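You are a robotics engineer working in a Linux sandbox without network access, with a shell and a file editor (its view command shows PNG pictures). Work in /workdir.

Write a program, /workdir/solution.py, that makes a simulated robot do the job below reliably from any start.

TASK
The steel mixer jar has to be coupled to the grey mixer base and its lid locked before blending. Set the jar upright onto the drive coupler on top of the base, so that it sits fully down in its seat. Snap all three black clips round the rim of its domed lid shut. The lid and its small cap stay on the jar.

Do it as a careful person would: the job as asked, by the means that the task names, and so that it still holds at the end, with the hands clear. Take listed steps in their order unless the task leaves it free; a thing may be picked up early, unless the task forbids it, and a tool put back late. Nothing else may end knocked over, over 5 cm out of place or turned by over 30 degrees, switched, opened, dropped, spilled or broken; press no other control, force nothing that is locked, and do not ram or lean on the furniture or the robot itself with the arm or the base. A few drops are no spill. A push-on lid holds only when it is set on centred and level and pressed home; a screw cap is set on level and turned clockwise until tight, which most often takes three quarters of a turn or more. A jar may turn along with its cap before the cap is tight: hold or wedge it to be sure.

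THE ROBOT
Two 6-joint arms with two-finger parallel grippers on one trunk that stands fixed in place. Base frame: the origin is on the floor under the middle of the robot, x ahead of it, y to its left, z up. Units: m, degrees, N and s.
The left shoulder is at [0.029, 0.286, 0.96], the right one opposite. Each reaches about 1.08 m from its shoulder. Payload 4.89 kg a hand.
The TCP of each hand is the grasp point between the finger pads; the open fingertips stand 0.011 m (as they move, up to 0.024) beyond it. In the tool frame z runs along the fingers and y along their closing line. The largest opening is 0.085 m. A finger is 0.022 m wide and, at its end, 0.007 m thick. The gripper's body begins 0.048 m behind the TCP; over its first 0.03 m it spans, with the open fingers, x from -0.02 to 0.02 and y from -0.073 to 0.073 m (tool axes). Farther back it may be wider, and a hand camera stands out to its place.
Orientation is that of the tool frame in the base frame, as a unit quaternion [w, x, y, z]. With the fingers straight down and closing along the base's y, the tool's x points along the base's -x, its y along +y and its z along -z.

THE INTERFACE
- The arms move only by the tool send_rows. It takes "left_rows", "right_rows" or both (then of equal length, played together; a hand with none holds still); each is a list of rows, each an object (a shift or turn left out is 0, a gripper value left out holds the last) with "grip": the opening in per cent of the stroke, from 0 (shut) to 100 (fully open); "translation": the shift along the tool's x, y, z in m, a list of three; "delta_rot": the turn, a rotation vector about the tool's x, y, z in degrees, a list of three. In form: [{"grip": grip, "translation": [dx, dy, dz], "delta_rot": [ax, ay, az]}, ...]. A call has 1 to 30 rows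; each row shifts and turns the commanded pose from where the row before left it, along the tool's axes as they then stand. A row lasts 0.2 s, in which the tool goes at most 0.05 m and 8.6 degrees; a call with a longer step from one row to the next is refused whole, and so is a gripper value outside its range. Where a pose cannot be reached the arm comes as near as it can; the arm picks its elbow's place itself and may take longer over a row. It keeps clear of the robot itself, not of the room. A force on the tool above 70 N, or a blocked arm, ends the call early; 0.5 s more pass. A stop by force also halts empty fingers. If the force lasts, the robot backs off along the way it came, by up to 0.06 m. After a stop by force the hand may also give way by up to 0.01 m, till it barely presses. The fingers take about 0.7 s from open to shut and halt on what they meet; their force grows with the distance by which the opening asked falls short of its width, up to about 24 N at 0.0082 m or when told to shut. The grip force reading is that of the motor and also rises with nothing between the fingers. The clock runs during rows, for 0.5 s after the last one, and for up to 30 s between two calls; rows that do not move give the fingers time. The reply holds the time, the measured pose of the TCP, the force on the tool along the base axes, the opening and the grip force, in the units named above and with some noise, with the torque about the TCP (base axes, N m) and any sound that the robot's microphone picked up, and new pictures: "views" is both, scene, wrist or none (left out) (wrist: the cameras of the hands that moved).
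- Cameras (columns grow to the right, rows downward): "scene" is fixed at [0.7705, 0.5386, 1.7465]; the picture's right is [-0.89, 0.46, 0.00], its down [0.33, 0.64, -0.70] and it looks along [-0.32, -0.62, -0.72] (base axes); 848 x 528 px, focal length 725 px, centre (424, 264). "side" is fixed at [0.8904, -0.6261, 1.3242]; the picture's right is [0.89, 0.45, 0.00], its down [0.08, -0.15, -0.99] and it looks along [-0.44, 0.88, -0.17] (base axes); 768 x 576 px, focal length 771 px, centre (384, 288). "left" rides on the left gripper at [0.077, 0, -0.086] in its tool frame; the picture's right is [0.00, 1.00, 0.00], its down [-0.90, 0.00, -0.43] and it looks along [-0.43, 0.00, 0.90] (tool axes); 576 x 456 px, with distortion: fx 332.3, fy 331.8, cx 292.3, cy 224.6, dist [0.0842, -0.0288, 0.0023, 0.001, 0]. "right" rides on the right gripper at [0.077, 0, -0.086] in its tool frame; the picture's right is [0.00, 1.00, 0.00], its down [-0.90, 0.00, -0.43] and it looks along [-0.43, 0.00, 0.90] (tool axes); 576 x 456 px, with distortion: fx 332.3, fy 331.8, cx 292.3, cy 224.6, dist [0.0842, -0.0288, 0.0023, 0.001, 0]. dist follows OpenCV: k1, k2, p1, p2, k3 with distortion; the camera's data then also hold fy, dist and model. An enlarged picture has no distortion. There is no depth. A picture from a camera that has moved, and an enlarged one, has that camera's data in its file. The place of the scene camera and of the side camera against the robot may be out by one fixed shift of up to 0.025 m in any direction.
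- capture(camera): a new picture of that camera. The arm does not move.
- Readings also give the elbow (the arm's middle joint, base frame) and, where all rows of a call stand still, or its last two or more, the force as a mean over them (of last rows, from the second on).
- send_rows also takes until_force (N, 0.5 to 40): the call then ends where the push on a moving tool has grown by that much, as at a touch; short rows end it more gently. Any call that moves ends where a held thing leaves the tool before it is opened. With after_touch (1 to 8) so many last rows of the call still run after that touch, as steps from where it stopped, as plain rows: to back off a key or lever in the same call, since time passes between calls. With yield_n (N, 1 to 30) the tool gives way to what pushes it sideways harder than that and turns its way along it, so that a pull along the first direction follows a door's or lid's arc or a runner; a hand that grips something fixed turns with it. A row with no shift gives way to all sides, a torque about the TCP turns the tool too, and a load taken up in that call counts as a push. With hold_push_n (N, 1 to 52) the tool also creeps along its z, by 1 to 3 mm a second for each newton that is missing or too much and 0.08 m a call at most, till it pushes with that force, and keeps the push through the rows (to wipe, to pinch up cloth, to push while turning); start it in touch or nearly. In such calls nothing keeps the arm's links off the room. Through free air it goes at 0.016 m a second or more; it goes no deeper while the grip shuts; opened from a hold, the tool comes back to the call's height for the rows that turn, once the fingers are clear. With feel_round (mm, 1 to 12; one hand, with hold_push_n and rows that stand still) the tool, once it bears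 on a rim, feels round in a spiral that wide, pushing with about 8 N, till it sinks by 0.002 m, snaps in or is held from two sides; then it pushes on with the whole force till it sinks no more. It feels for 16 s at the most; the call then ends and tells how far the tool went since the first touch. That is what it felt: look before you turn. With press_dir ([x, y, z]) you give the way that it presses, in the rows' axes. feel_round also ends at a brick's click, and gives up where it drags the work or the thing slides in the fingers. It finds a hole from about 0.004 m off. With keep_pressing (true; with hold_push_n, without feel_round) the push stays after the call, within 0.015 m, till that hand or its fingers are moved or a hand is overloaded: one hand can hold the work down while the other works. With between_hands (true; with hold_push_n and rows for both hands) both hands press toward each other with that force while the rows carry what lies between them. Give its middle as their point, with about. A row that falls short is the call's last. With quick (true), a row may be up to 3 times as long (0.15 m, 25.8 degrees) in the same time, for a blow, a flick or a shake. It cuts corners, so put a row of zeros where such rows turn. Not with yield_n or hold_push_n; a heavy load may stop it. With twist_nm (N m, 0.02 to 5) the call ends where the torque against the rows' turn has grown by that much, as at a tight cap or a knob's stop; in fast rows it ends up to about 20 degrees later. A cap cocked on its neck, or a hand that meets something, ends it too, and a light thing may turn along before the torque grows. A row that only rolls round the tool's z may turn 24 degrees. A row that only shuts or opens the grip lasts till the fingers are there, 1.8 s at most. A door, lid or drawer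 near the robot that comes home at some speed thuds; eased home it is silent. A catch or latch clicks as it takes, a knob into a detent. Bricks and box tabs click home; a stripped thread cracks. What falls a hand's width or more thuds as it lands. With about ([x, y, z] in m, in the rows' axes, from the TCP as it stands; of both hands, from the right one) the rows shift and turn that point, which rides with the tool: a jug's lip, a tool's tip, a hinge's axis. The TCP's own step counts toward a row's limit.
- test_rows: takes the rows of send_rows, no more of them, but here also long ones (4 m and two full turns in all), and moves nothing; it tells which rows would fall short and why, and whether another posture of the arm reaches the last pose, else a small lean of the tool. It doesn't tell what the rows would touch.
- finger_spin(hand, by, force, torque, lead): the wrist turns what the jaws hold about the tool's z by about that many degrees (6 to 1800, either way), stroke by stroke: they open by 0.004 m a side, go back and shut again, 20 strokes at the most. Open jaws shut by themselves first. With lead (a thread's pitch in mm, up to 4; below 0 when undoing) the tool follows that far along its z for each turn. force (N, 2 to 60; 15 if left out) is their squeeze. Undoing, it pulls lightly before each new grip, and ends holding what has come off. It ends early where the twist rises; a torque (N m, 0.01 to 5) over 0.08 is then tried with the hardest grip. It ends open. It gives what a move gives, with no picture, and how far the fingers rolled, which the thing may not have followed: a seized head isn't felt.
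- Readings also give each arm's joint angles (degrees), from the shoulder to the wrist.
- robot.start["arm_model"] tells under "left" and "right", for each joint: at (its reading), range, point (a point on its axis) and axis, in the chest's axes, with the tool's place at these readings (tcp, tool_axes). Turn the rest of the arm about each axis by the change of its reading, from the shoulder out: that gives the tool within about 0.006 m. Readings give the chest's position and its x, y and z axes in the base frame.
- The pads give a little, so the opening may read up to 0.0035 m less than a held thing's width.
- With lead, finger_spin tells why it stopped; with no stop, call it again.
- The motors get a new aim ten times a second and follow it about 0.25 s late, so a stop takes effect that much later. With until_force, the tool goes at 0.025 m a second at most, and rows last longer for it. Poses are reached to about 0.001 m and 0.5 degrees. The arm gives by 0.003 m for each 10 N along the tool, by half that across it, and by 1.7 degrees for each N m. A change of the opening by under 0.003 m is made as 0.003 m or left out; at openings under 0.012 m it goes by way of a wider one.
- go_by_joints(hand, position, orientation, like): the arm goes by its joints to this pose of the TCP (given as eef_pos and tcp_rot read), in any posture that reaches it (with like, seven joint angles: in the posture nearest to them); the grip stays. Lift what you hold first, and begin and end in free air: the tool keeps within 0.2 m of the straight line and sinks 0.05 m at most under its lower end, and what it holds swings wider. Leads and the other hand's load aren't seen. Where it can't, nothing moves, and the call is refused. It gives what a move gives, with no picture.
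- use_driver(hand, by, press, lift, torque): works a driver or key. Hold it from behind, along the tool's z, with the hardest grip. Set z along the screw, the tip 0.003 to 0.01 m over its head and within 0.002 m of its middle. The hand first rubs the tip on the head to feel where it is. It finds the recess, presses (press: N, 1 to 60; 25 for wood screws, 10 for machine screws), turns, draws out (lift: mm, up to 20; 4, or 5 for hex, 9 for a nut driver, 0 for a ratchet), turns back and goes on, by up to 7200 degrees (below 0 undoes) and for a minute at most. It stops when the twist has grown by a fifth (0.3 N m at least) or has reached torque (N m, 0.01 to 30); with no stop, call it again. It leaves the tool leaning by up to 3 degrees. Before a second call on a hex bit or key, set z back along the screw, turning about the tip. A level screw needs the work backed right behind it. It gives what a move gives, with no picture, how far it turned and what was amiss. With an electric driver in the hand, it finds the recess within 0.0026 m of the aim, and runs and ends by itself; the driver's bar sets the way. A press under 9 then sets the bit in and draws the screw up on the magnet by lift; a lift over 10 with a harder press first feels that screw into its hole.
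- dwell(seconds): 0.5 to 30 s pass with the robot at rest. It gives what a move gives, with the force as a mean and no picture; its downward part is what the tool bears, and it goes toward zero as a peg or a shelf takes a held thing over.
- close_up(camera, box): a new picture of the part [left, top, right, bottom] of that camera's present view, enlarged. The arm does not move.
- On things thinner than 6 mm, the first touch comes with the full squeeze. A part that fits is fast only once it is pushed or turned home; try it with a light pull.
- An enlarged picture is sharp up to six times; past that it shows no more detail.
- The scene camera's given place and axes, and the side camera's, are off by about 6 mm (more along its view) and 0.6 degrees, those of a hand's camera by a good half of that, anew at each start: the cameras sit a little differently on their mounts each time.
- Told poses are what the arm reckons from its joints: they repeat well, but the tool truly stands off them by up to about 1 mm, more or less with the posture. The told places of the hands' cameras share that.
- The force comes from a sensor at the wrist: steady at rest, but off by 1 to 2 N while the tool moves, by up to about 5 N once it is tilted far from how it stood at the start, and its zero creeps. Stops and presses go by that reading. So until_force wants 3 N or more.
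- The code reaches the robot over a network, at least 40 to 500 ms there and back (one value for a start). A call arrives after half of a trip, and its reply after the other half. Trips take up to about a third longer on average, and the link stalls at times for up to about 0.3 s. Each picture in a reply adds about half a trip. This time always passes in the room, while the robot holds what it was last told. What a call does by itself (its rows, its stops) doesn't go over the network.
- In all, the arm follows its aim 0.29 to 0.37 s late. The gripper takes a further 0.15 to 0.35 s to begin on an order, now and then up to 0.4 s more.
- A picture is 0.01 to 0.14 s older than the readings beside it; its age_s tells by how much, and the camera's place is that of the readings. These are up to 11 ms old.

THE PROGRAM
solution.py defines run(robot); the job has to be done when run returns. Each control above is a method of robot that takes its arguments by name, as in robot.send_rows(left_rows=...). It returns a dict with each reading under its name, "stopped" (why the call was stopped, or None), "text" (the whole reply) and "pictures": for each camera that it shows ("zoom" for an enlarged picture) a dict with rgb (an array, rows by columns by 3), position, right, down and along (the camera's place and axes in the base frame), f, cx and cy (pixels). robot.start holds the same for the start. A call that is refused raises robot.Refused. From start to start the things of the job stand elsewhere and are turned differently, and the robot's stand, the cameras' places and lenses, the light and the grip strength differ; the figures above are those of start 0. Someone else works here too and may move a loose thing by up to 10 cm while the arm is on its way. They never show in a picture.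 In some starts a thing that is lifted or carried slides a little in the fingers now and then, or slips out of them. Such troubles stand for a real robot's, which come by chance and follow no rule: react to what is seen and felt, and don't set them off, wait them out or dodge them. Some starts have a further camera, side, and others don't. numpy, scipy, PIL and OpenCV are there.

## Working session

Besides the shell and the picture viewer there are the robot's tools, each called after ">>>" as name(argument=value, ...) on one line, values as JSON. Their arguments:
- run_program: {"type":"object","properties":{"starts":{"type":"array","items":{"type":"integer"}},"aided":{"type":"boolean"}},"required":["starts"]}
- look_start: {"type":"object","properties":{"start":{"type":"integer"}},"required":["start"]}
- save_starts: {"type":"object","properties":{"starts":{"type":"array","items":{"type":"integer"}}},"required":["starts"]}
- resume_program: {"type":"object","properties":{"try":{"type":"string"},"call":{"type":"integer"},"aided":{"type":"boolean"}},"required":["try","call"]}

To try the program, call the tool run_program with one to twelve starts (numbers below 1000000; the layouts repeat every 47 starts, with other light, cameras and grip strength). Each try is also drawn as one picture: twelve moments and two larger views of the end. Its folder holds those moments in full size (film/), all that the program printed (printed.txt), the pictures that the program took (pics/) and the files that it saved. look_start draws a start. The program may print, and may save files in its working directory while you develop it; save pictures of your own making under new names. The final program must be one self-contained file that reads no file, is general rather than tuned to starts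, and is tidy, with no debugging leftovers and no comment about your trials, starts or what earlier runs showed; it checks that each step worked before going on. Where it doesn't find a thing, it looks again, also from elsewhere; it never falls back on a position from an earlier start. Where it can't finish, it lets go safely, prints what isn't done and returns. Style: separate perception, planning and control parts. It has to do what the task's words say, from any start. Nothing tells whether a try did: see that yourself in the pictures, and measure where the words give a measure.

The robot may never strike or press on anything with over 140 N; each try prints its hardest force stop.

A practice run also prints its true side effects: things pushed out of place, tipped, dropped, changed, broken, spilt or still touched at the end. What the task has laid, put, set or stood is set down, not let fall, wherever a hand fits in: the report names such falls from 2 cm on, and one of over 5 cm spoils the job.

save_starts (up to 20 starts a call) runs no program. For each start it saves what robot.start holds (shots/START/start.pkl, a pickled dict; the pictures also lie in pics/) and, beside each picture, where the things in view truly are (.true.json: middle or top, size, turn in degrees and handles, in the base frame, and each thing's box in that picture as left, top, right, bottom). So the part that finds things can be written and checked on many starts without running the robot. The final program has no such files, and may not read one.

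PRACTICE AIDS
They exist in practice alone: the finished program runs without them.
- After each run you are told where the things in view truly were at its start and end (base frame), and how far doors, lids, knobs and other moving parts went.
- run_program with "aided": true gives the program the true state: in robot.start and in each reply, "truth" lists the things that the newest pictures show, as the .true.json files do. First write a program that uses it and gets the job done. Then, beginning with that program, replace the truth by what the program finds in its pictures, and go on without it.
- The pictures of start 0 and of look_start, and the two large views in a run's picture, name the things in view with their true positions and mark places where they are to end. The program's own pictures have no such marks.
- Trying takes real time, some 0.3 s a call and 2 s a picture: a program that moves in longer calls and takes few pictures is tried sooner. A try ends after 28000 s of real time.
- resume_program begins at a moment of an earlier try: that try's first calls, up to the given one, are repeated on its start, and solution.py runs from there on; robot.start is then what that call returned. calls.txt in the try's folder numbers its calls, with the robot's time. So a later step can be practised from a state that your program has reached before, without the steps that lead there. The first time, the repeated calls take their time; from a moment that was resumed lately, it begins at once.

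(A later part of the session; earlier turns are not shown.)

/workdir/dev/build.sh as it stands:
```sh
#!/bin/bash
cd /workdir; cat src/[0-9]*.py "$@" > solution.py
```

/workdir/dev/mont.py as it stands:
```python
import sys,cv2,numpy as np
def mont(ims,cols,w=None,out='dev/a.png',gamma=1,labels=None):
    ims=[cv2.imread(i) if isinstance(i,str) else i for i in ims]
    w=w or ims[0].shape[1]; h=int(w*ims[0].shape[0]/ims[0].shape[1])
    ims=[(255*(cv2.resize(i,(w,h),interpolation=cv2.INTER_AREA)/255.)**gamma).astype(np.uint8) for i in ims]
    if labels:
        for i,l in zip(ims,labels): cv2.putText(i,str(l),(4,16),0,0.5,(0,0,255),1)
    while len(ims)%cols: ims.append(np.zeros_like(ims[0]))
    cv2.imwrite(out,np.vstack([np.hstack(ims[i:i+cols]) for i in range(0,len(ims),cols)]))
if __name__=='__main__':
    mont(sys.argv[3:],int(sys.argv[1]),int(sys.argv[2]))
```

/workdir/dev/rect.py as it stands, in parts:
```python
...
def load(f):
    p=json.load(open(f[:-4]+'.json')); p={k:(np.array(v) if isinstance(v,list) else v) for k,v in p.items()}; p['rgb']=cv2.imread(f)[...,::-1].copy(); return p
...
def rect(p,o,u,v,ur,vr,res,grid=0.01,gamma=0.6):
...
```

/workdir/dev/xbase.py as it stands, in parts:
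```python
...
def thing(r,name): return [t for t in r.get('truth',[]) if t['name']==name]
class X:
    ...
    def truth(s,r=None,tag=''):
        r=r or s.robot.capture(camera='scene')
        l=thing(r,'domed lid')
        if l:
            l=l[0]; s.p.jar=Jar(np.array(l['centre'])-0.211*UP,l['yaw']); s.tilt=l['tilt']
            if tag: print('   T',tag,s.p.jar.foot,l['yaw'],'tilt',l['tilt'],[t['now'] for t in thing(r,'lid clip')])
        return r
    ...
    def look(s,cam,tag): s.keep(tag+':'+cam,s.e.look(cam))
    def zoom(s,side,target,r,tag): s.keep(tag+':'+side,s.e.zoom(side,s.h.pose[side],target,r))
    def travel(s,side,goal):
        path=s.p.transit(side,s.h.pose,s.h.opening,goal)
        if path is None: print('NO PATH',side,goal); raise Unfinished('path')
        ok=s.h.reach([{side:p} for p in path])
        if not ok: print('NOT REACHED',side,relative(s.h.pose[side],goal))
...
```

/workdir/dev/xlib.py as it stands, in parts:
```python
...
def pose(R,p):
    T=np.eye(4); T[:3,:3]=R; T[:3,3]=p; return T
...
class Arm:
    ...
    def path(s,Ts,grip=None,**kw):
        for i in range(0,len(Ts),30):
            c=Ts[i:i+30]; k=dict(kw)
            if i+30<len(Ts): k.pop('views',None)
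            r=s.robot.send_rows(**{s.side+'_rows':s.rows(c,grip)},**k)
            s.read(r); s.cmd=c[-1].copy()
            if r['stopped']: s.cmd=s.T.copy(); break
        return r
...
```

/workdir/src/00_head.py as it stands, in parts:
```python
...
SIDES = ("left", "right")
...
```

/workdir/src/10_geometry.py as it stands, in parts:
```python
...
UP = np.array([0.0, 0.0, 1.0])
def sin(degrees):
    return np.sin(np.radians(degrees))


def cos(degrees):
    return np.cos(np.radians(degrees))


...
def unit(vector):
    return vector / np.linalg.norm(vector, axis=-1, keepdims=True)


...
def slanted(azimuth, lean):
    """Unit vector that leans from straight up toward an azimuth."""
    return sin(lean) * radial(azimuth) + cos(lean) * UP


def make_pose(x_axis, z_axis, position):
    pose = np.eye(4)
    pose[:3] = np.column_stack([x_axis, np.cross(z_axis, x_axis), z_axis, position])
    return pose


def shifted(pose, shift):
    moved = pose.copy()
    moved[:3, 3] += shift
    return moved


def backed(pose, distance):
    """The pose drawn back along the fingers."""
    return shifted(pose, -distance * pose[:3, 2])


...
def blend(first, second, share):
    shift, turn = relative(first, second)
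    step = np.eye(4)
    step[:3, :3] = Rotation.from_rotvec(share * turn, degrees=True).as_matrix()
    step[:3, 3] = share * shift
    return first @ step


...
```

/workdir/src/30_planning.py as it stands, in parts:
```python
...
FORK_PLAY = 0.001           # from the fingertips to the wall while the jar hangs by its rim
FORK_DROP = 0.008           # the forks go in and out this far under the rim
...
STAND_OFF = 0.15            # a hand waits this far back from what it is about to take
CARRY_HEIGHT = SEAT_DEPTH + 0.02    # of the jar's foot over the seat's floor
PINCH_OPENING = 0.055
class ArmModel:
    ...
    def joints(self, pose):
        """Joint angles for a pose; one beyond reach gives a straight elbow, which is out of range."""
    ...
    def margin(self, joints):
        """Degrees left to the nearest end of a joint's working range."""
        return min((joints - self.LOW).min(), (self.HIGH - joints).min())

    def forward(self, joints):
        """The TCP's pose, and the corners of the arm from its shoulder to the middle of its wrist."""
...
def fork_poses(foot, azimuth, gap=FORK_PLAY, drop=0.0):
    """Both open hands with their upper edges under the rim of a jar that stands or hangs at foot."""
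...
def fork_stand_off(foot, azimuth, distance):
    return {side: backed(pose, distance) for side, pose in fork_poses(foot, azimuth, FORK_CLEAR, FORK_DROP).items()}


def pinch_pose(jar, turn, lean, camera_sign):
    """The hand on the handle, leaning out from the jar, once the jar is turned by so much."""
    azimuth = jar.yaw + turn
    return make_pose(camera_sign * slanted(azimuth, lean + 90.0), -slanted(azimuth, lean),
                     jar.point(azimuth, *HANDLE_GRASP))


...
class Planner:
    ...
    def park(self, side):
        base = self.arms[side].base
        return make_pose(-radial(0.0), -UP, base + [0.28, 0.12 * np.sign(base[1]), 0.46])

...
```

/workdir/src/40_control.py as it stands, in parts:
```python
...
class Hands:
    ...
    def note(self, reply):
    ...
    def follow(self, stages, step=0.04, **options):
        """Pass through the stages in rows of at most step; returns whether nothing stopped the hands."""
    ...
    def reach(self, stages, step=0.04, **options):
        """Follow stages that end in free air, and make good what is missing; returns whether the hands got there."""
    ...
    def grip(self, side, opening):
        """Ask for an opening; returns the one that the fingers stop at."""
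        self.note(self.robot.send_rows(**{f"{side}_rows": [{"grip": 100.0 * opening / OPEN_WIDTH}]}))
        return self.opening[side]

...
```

View /workdir/dev/a.png

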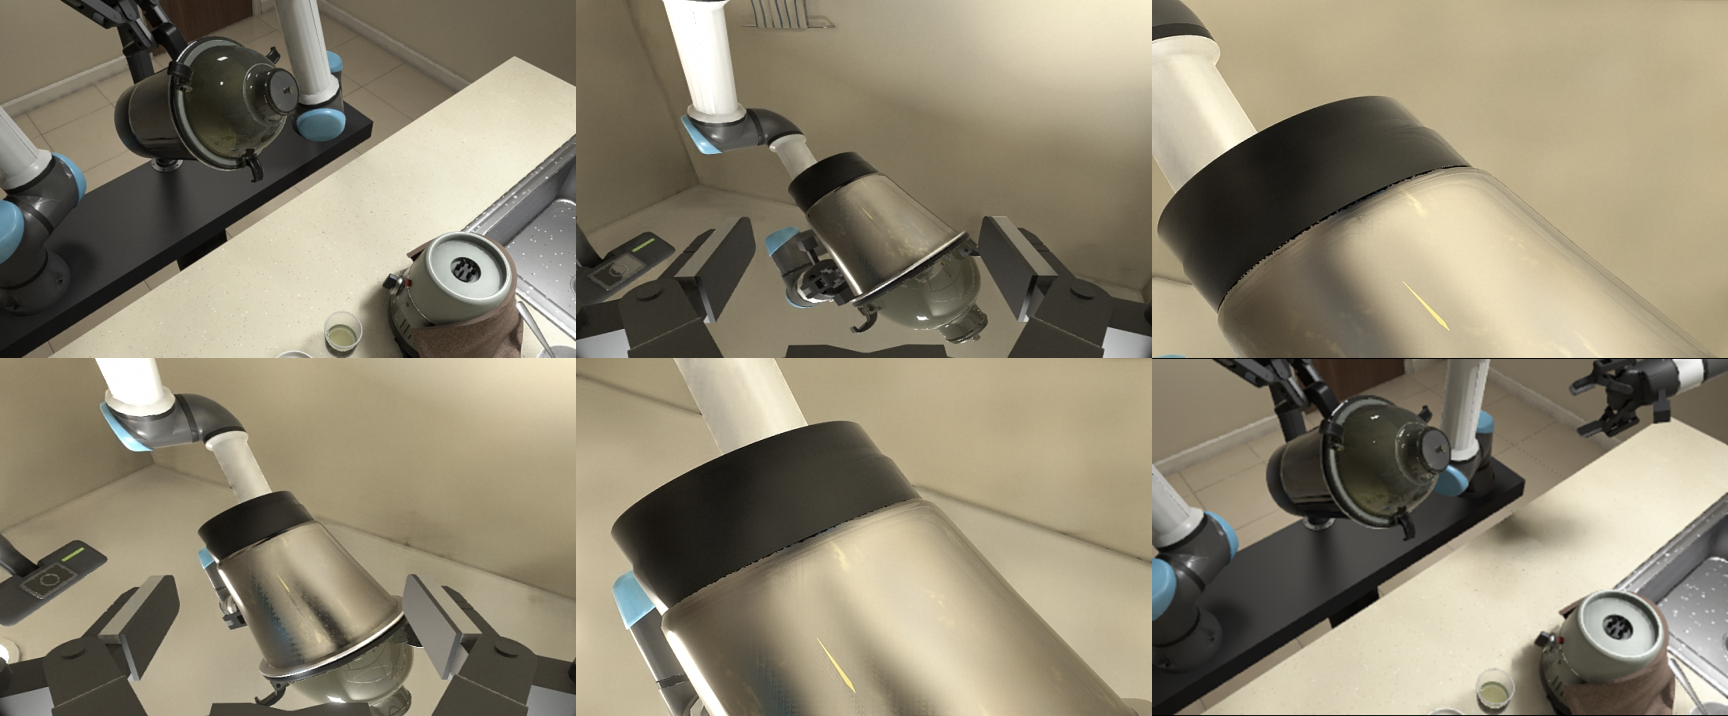

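```bash
cd /workdir && cat > dev/x7.py <<'E'

def job(x):
    h,p=x.h,x.p
    jar=p.jar
    for side in SIDES: x.travel(side,p.park(side))
    side='right'; poses=[max((pinch_pose(jar,0,35.,c) for c in (1,-1)),key=lambda T:p.arms[side].margin(p.arms[side].joints(T)))]
    h.grip(side,PINCH_OPENING); x.travel(side,backed(poses[0],0.1)); h.reach([{side:poses[0]}]); print(h.grip(side,0))
    h.follow([{side:shifted(poses[0],[0,0,0.01])}],0.003)
    h.follow([{side:shifted(poses[0],[0.1,-0.1,0.36])}],0.015)
    T=h.aim[side].copy(); T[:3,:3]=Rotation.from_rotvec([0,0,-75],degrees=True).as_matrix()@T[:3,:3]; print(p.arms[side].joints(T))
    h.follow([{side:blend(h.aim[side],T,t)} for t in np.linspace(0,1,30)[1:]])
    r=x.truth(None,'up')
    lid=thing(r,'domed lid')[0]; ax=slanted(lid['yaw']+180,lid['tilt']); tgt=np.array(lid['centre'])-0.211*ax; print(tgt,ax)
    p.jar=None
    for k,(az,el) in enumerate(((100,-15),(90,-32))):
        C=tgt+0.24*slanted(az,90-el); along=unit(tgt-C); right=unit(np.cross(-UP,along))
        T=max((make_pose(c*right,along,C)@np.linalg.inv(x.e.mounts['left']) for c in (1,-1)),key=lambda T:p.arms['left'].margin(p.arms['left'].joints(T)))
        j=p.arms['left'].joints(T); print(j,p.arms['left'].margin(j),T[:3,3],T[:3,0])
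        j0=p.arms['left'].joints(h.pose['left']); j1=p.arms['left'].joints(shifted(T,[0.05,0.1,0.03]))
        if k==0: h.reach([{'left':p.arms['left'].forward(q)[0]} for q in np.linspace(j0,j1,90)[1:]])
        h.reach([{'left':T}]); x.look('left','under'); x.zoom('left',tgt,0.065,'under'); p.jar=None
E
bash dev/build.sh dev/xbase.py dev/x7.py
```

```text
(no output)
```

>>> run_program(starts=[1], aided=true)

```text
start 1: the program ran to its end; ended at 76 s after 24 calls; force stops 0; side effects: jar is still touched; picture: runs/012_start1/film.png
truly, at the start (base frame, m): steel mixer jar middle [0.392, -0.097, 0.986], turned -159.0 degrees; mixer jar seat top [0.7, 0.15, 1.08], turned -90.0 degrees; lid clip middle [0.487, -0.098, 1.094], turned to 95.0 degrees (shut 0.0, open 95.0); lid clip middle [0.37, -0.02, 1.094], turned to 95.0 degrees (shut 0.0, open 95.0); lid clip middle [0.361, -0.157, 1.094], turned to 95.0 degrees (shut 0.0, open 95.0); small feed cap middle [0.407, -0.091, 1.165], turned -159.0 degrees; domed lid middle [0.407, -0.091, 1.111], turned -159.0 degrees; overload reset button middle [0.645, 0.089, 1.032], slid to -0.0 (shut 0.0, open 0.003); drive coupler middle [0.7, 0.15, 1.075], turned to -0.0 degrees (shut 0.0, open 360.0); speed dial middle [0.612, 0.103, 0.97], turned to 0.0 degrees (shut 0.0, open 120.0)
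truly, at the end (base frame, m): steel mixer jar middle [0.426, -0.246, 1.291], turned 126.0 degrees; mixer jar seat top [0.7, 0.15, 1.08], turned -90.0 degrees; lid clip middle [0.479, -0.379, 1.275], turned to 95.0 degrees (shut 0.0, open 95.0); lid clip middle [0.546, -0.276, 1.344], turned to 95.0 degrees (shut 0.0, open 95.0); lid clip middle [0.427, -0.325, 1.392], turned to 95.0 degrees (shut 0.0, open 95.0); domed lid middle [0.493, -0.339, 1.345], turned 126.0 degrees; whipping rotor middle [0.408, -0.222, 1.254], turned to 0.3 degrees (shut 0.0, open 360.0); small feed cap middle [0.52, -0.376, 1.374], turned 126.0 degrees; overload reset button middle [0.645, 0.089, 1.032], slid to -0.0 (shut 0.0, open 0.003); small glass middle [0.615, -0.025, 0.931], turned -90.0 degrees; peeled garlic clove middle [0.597, -0.126, 0.912], turned -167.0 degrees; speed dial middle [0.612, 0.103, 0.97], turned to 0.0 degrees (shut 0.0, open 120.0); peeled garlic clove middle [0.612, -0.113, 0.913], turned 144.0 degrees; peeled garlic clove middle [0.603, -0.147, 0.912], turned -104.0 degrees; dip dish middle [0.615, -0.135, 0.913], turned -90.0 degrees; peeled garlic clove middle [0.618, -0.151, 0.913], turned -41.0 degrees
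truly, parts that move: lid clip turns from 0 (shut) to 95 (open) degrees: 95 at the start, 95 to 95 on the way, 95 at the end; lid clip turns from 0 (shut) to 95 (open) degrees: 95 at the start, 95 to 95 on the way, 95 at the end; lid clip turns from 0 (shut) to 95 (open) degrees: 95 at the start, 95 to 95 on the way, 95 at the end; overload reset button slides from 0 (shut) to 3 (open) mm: -0 at the start, -0 to -0 on the way, -0 at the end; drive coupler turns from 0 (shut) to 360 (open) degrees: -0 at the start, -0 to -0 on the way, -0 at the end; speed dial turns from 0 (shut) to 120 (open) degrees: 0 at the start, 0 to 0 on the way, 0 at the end; lid clip turns from 0 (shut) to 95 (open) degrees: 95 at the start, 95 to 95 on the way, 95 at the end; lid clip turns from 0 (shut) to 95 (open) degrees: 95 at the start, 95 to 95 on the way, 95 at the end
0.0227
[ 29.1968  -6.7082  65.5381  63.5715 124.718   81.7139]
   T up [ 0.494 -0.337  1.134] 127.0 tilt 58 [95.0, 95.0, 95.0]
[ 0.3863 -0.1941  1.2332] [ 0.5104 -0.6773  0.5299]
[ 21.8326  -4.4161 125.6848 191.8235  33.3437 -16.4696] 19.34366993712601 [ 0.363  -0.0635  1.2302] [-0.0311  0.1803 -0.9831]
[ 18.1146  21.1122 115.7433 246.8766  19.1836  18.9481] -31.87655204412249 [ 0.386  -0.0681  1.1916] [ 0.0007 -0.1125 -0.9936]
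```

```bash
cd /workdir && python3 - <<'E'
import sys,glob; sys.path.insert(0,'dev')
from mont import mont
f=sorted(glob.glob('runs/012_start1/pics/*.png'))[-4:]; print(f)
mont(f,2,800,gamma=0.45)
E
```

```text
['runs/012_start1/pics/030_left.png', 'runs/012_start1/pics/031_zoom.png', 'runs/012_start1/pics/033_left.png', 'runs/012_start1/pics/034_zoom.png']
```

View /workdir/dev/a.png

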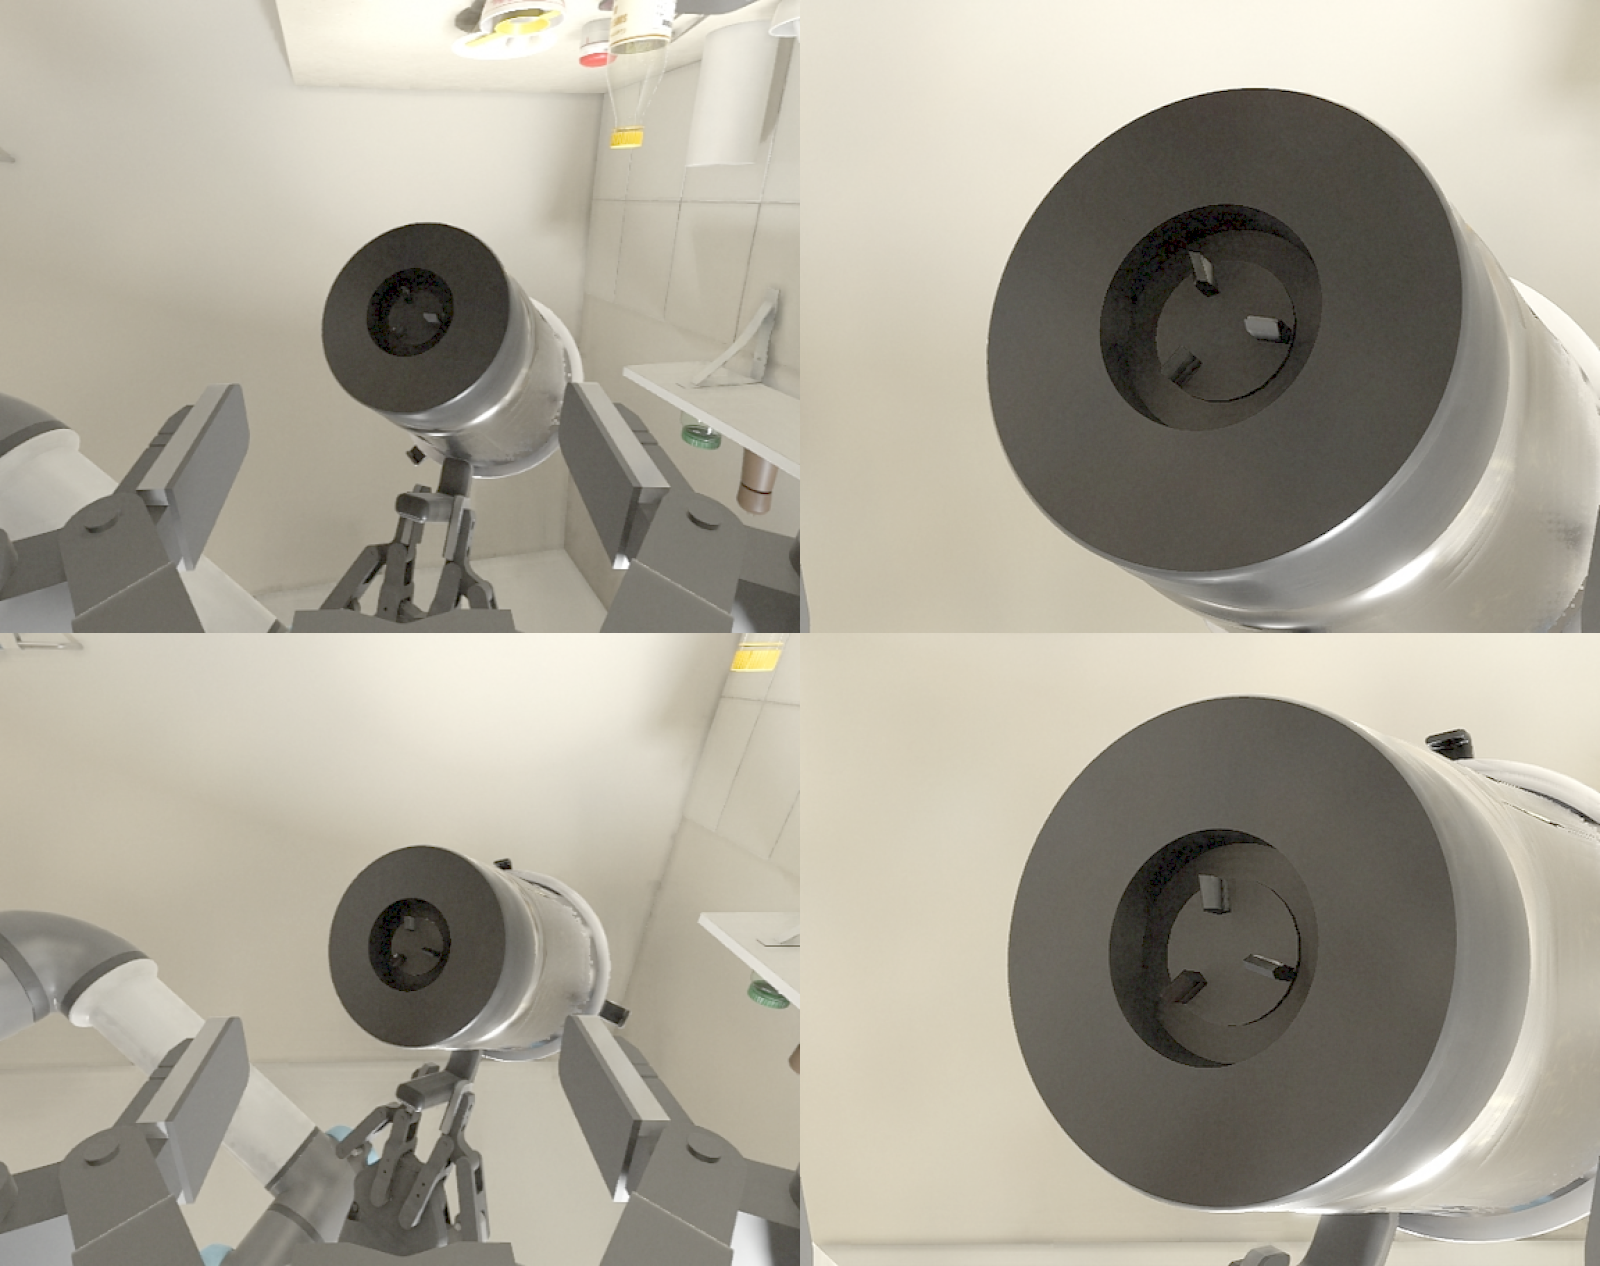

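```bash
cd /workdir && cat > dev/x8.py <<'E'

def job(x):
    h,p=x.h,x.p
    jar=p.jar; take=110.; put=95.
    for side in SIDES: x.travel(side,p.park(side))
    st=fork_stand_off(jar.foot,take,STAND_OFF)
    for side in SIDES: x.travel(side,st[side])
    h.reach([fork_stand_off(jar.foot,take,0)])
    h.follow([fork_poses(jar.foot,take,FORK_PLAY,FORK_DROP)],0.01)
    h.follow([fork_poses(jar.foot+0.006*UP,take)],0.003)
    high=p.seat+CARRY_HEIGHT*UP
    away=np.append(jar.foot[:2],high[2])
    h.follow([fork_poses(away+t*(high-away),take+t*(put-take)) for t in np.linspace(0,1,11)],0.02)
    def wrench(n=4):
        F=[];M=[]
        for _ in range(n):
            r=x.robot.dwell(seconds=0.5); h.note(r)
            F.append([r[s+'_mean force'] for s in SIDES]); M.append([r[s+'_wrist_torque'] for s in SIDES])
        return np.mean(F,0),np.mean(M,0),np.std(F,0).mean(),np.std(M,0).mean()
    np.set_printoptions(precision=2)
    for off in ((4,0),(0,4),(-4,0),(0,-4),(2.5,2.5)):
        c=p.seat+np.array([*off,0])/1000
        h.follow([fork_poses(c+0.024*UP,put),fork_poses(c+0.021*UP,put)],0.004)
        F0,M0,sf,sm=wrench(); print('off',off,'noise',round(sf,2),round(sm,3)); x.truth(None,'hang')
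        for z in (0.018,0.016,0.014,0.012):
            h.follow([fork_poses(c+z*UP,put)],0.002); F,M,_,_=wrench(); dF=F-F0; dM=M-M0
            foot=c+0.016*UP
            Mt=sum(dM[i]+np.cross(h.pose[s][:3,3]-foot,dF[i]) for i,s in enumerate(SIDES)); Ft=dF.sum(0)
            print(z,'dF',dF[0],dF[1],'dM',dM[0],dM[1],'p',(np.array([-Mt[1],Mt[0]])/Ft[2]*1000).round(0),'dz',[round((h.pose[s][2,3]-h.aim[s][2,3])*1000,1) for s in SIDES])
        x.truth(None,'low')
        h.follow([fork_poses(c+0.024*UP,put)],0.004)
E
bash dev/build.sh dev/xbase.py dev/x8.py; python3 - <<'E'
import sys; sys.path.insert(0,'dev')
from rect import *; from mont import mont
import numpy as np
def sl(a,l): a,l=np.radians([a,l]); return np.array([np.sin(l)*np.cos(a),np.sin(l)*np.sin(a),np.cos(l)])
ax=sl(306,58); u=sl(126,32); v=np.cross(ax,u); o=np.array([0.493,-0.339,1.345])-0.211*ax
ims=[rect(load(f'runs/012_start1/pics/{n}_zoom.png'),o,u,v,(-0.065,0.065),(-0.065,0.065),0.0002,gamma=0.4) for n in ('031','034')]
p=load('runs/008_start1/pics/013_zoom.png'); ims.append(rect(p,[0.7,0.15,1.096],[1,0,0],[0,1,0],(-0.065,0.065),(-0.065,0.065),0.0002,gamma=1))
mont(ims,3,650)
E
```

```text
(no output)
```

>>> run_program(starts=[1], aided=true)

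```text
start 1: the program ran to its end; ended at 233 s after 155 calls; force stops 0; side effects: jar is still touched; picture: runs/013_start1/film.png
truly, at the start (base frame, m): steel mixer jar middle [0.392, -0.097, 0.986], turned -159.0 degrees; mixer jar seat top [0.7, 0.15, 1.08], turned -90.0 degrees; lid clip middle [0.487, -0.098, 1.094], turned to 95.0 degrees (shut 0.0, open 95.0); lid clip middle [0.37, -0.02, 1.094], turned to 95.0 degrees (shut 0.0, open 95.0); lid clip middle [0.361, -0.157, 1.094], turned to 95.0 degrees (shut 0.0, open 95.0); small feed cap middle [0.407, -0.091, 1.165], turned -159.0 degrees; domed lid middle [0.407, -0.091, 1.111], turned -159.0 degrees; overload reset button middle [0.645, 0.089, 1.032], slid to -0.0 (shut 0.0, open 0.003); drive coupler middle [0.7, 0.15, 1.075], turned to -0.0 degrees (shut 0.0, open 360.0); speed dial middle [0.612, 0.103, 0.97], turned to 0.0 degrees (shut 0.0, open 120.0)
truly, at the end (base frame, m): steel mixer jar middle [0.688, 0.15, 1.188], turned -173.0 degrees; mixer jar seat top [0.7, 0.15, 1.08], turned -90.0 degrees; lid clip middle [0.78, 0.126, 1.296], turned to 95.0 degrees (shut 0.0, open 95.0); lid clip middle [0.685, 0.23, 1.296], turned to 95.0 degrees (shut 0.0, open 95.0); lid clip middle [0.644, 0.099, 1.296], turned to 95.0 degrees (shut 0.0, open 95.0); domed lid middle [0.704, 0.152, 1.313], turned -173.0 degrees; small feed cap middle [0.704, 0.152, 1.368], turned -173.0 degrees; drive coupler middle [0.7, 0.15, 1.075], turned to -0.0 degrees (shut 0.0, open 360.0); overload reset button middle [0.645, 0.089, 1.032], slid to -0.0 (shut 0.0, open 0.003); mixer grinder middle [0.7, 0.15, 0.998], turned -90.0 degrees; brown kitchen towel middle [0.736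, 0.186, 0.966], its own corners [[0.892, 0.072, 0.903], [0.59, 0.302, 0.903], [0.609, 0.128, 1.031], [0.696, 0.044, 1.002]], 40% lying open; speed dial middle [0.612, 0.103, 0.97], turned to -0.0 degrees (shut 0.0, open 120.0); small glass middle [0.615, -0.025, 0.931], turned -90.0 degrees; steel fork middle [0.863, 0.216, 0.95], turned -15.0 degrees; blue dot plastic beaker middle [0.861, -0.185, 1.041], turned -90.0 degrees; garlic-smeared bowl middle [0.908, 0.204, 0.928], turned -90.0 degrees
truly, parts that move: lid clip turns from 0 (shut) to 95 (open) degrees: 95 at the start, 95 to 95 on the way, 95 at the end; lid clip turns from 0 (shut) to 95 (open) degrees: 95 at the start, 95 to 95 on the way, 95 at the end; lid clip turns from 0 (shut) to 95 (open) degrees: 95 at the start, 95 to 95 on the way, 95 at the end; overload reset button slides from 0 (shut) to 3 (open) mm: -0 at the start, -0 to -0 on the way, -0 at the end; drive coupler turns from 0 (shut) to 360 (open) degrees: -0 at the start, -0 to -0 on the way, -0 at the end; speed dial turns from 0 (shut) to 120 (open) degrees: 0 at the start, 0 to 0 on the way, -0 at the end; top drawer slides from 0 (shut) to 475 (open) mm: 0 at the start, 0 to 0 on the way, 0 at the end; lid clip turns from 0 (shut) to 95 (open) degrees: 95 at the start, 95 to 95 on the way, 95 at the end
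4)]
0.014 dF [ 0.46 -0.72  4.75] [-2.26 -2.31  4.79] dM [-0.01  0.07  0.04] [ 0.16 -0.07  0.05] p [22. 64.] dz [np.float64(0.2), np.float64(0.5)]
0.012 dF [ 0.67 -0.84  4.88] [-2.51 -2.06  5.14] dM [0.01 0.1  0.  ] [ 0.09 -0.06  0.03] p [18. 52.] dz [np.float64(-0.0), np.float64(-0.3)]
   T low [0.7  0.15 1.1 ] -174.0 tilt 2 [95.0, 95.0, 95.0]
off (-4, 0) noise 0.02 0.016
   T hang [0.69 0.15 1.1 ] -174.0 tilt 1 [95.0, 95.0, 95.0]
0.018 dF [-0.54 -0.84 -0.01] [0.56 0.98 0.17] dM [-0.01  0.    0.01] [-0.02 -0.   -0.03] p [  -5. -422.] dz [np.float64(-0.6), np.float64(-1.9)]
0.016 dF [-0.21 -1.29  3.58] [0.82 1.68 4.17] dM [-0.07  0.12  0.02] [ 0.06 -0.08  0.01] p [-22. -14.] dz [np.float64(0.2), np.float64(-0.8)]
0.014 dF [ 0.04 -1.01  4.36] [0.71 2.1  4.68] dM [0.   0.09 0.05] [-0.03 -0.09 -0.05] p [-18. -25.] dz [np.float64(0.3), np.float64(-0.9)]
0.012 dF [ 0.04 -0.61  4.67] [0.44 1.08 4.65] dM [-0.01  0.08  0.04] [-0.04 -0.11 -0.13] p [-11. -13.] dz [np.float64(0.1), np.float64(-1.1)]
   T low [0.7  0.15 1.09] -174.0 tilt 2 [95.0, 95.0, 95.0]
off (0, -4) noise 0.02 0.01
   T hang [0.7  0.15 1.1 ] -173.0 tilt 0 [95.0, 95.0, 95.0]
0.018 dF [0.64 1.3  0.27] [-0.8  -1.11  0.5 ] dM [0.01 0.01 0.06] [-0.07 -0.01  0.03] p [  32. -138.] dz [np.float64(-0.6), np.float64(-1.5)]
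0.016 dF [0.74 0.73 3.36] [-0.28  0.5   4.9 ] dM [-0.04  0.08  0.07] [-0.04 -0.04  0.01] p [-19. -46.] dz [np.float64(0.2), np.float64(-0.7)]
0.014 dF [1.3  1.95 5.66] [-0.58  0.95  4.65] dM [-0.01 -0.03  0.15] [-0.02 -0.04 -0.04] p [-10. -39.] dz [np.float64(0.9), np.float64(-1.0)]
0.012 dF [1.08 2.04 5.37] [-0.67  1.02  4.22] dM [-0.06 -0.05  0.17] [ 0.03 -0.07 -0.03] p [ -1. -42.] dz [np.float64(0.6), np.float64(-0.8)]
   T low [0.7  0.15 1.1 ] -174.0 tilt 1 [95.0, 95.0, 95.0]
off (2.5, 2.5) noise 0.02 0.013
   T hang [0.7  0.15 1.1 ] -173.0 tilt 0 [95.0, 95.0, 95.0]
0.018 dF [-0.85  2.54  0.36] [ 0.83 -1.99 -0.29] dM [-0.01 -0.02  0.02] [ 0.07  0.01 -0.  ] p [ 95. 246.] dz [np.float64(-0.7), np.float64(-1.5)]
0.016 dF [-0.49  0.03  5.06] [-0.05 -1.03  3.65] dM [0.05 0.01 0.01] [ 0.08 -0.09 -0.03] p [13. 44.] dz [np.float64(0.3), np.float64(-1.0)]
0.014 dF [-0.53  0.1   4.75] [-0.55 -1.33  4.57] dM [-0.03  0.01  0.01] [ 0.03 -0.05  0.06] p [16. 21.] dz [np.float64(0.5), np.float64(-0.4)]
0.012 dF [-0.29  0.09  4.55] [-0.9  -1.55  5.74] dM [-0.02  0.02 -0.02] [-0.03 -0.01  0.09] p [11.  8.] dz [np.float64(0.5), np.float64(-0.7)]
   T low [0.7  0.15 1.1 ] -173.0 tilt 2 [95.0, 95.0, 95.0]
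```

View /workdir/dev/a.png

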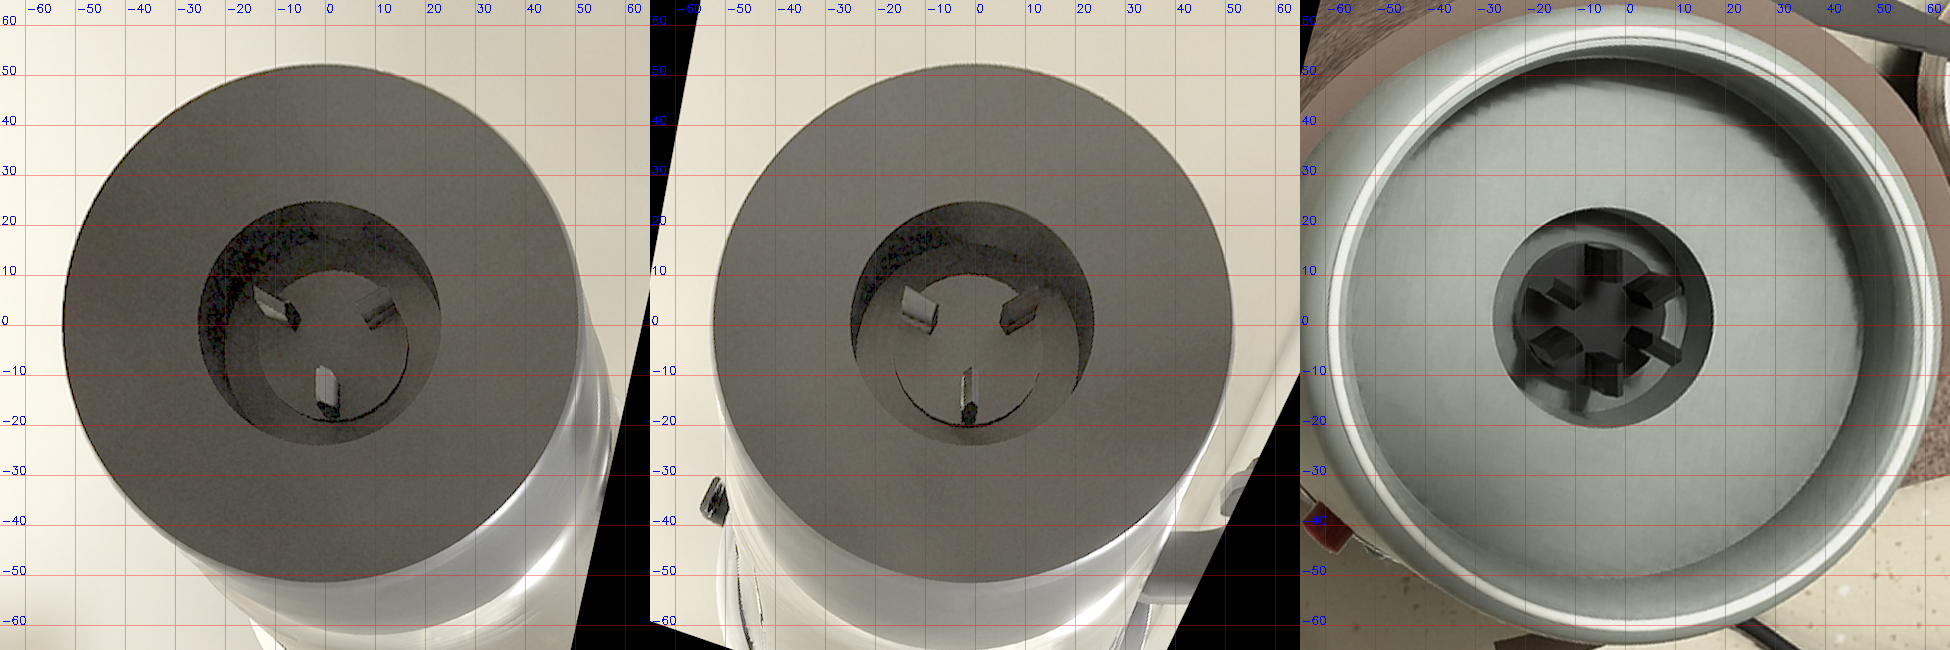

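```bash
cd /workdir && sed 's/np.float64//g' runs/013_start1/printed.txt | head -16
```

```text
off (4, 0) noise 0.1 0.012
   T hang [0.7  0.15 1.1 ] -175.0 tilt 0 [95.0, 95.0, 95.0]
0.018 dF [-0.38  0.56  1.  ] [ 0.07 -0.61  0.34] dM [-0.05  0.02 -0.08] [ 0.06 -0.03 -0.04] p [34. 44.] dz [(-0.6), (-1.3)]
0.016 dF [-0.48 -1.05  3.3 ] [-0.59  1.3   3.75] dM [-0.04  0.   -0.03] [-0.01 -0.07  0.06] p [ 27. -18.] dz [(0.1), (-0.6)]
0.014 dF [-1.87  0.19  4.92] [-0.04  1.44  4.48] dM [-0.02  0.04 -0.1 ] [ 0.03 -0.05  0.05] p [ 25. -23.] dz [(1.2), (-0.7)]
0.012 dF [-1.7   0.87  5.31] [-0.69  0.72  4.46] dM [-0.06  0.08 -0.18] [-0.02 -0.07  0.02] p [ 29. -27.] dz [(0.8), (-0.5)]
   T low [0.7  0.15 1.09] -175.0 tilt 1 [95.0, 95.0, 95.0]
off (0, 4) noise 0.02 0.011
   T hang [0.7  0.15 1.1 ] -174.0 tilt 1 [95.0, 95.0, 95.0]
0.018 dF [ 0.29 -0.01  0.31] [-0.29 -0.05 -0.39] dM [0.05 0.01 0.  ] [ 0.07 -0.02 -0.  ] p [ -118. -2150.] dz [(-0.3), (-1.2)]
0.016 dF [ 0.64 -0.61  4.82] [-1.85 -1.41  2.86] dM [ 0.01  0.09 -0.02] [ 0.1  -0.14  0.05] p [24. 72.] dz [(0.5), (-0.4)]
0.014 dF [ 0.46 -0.72  4.75] [-2.26 -2.31  4.79] dM [-0.01  0.07  0.04] [ 0.16 -0.07  0.05] p [22. 64.] dz [(0.2), (0.5)]
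0.012 dF [ 0.67 -0.84  4.88] [-2.51 -2.06  5.14] dM [0.01 0.1  0.  ] [ 0.09 -0.06  0.03] p [18. 52.] dz [(-0.0), (-0.3)]
   T low [0.7  0.15 1.1 ] -174.0 tilt 2 [95.0, 95.0, 95.0]
off (-4, 0) noise 0.02 0.016
   T hang [0.69 0.15 1.1 ] -174.0 tilt 1 [95.0, 95.0, 95.0]
```

```bash
cd /workdir/runs/008_start1/pics && python3 ../../../dev/mont.py 4 480 045_left.png 049_left.png 052_left.png 035_zoom.png 046_right.png 050_right.png 053_right.png 110_zoom.png 122_right.png 128_right.png 155_left.png 160_zoom.png 2>&1 | tail -1; cd /workdir; P=runs/008_start1/pics; python3 dev/mont.py 4 480 $P/045_left.png $P/049_left.png $P/052_left.png $P/035_zoom.png $P/046_right.png $P/050_right.png $P/053_right.png $P/110_zoom.png $P/122_right.png $P/128_right.png $P/155_left.png $P/160_zoom.png
```

```text
(no output)
```

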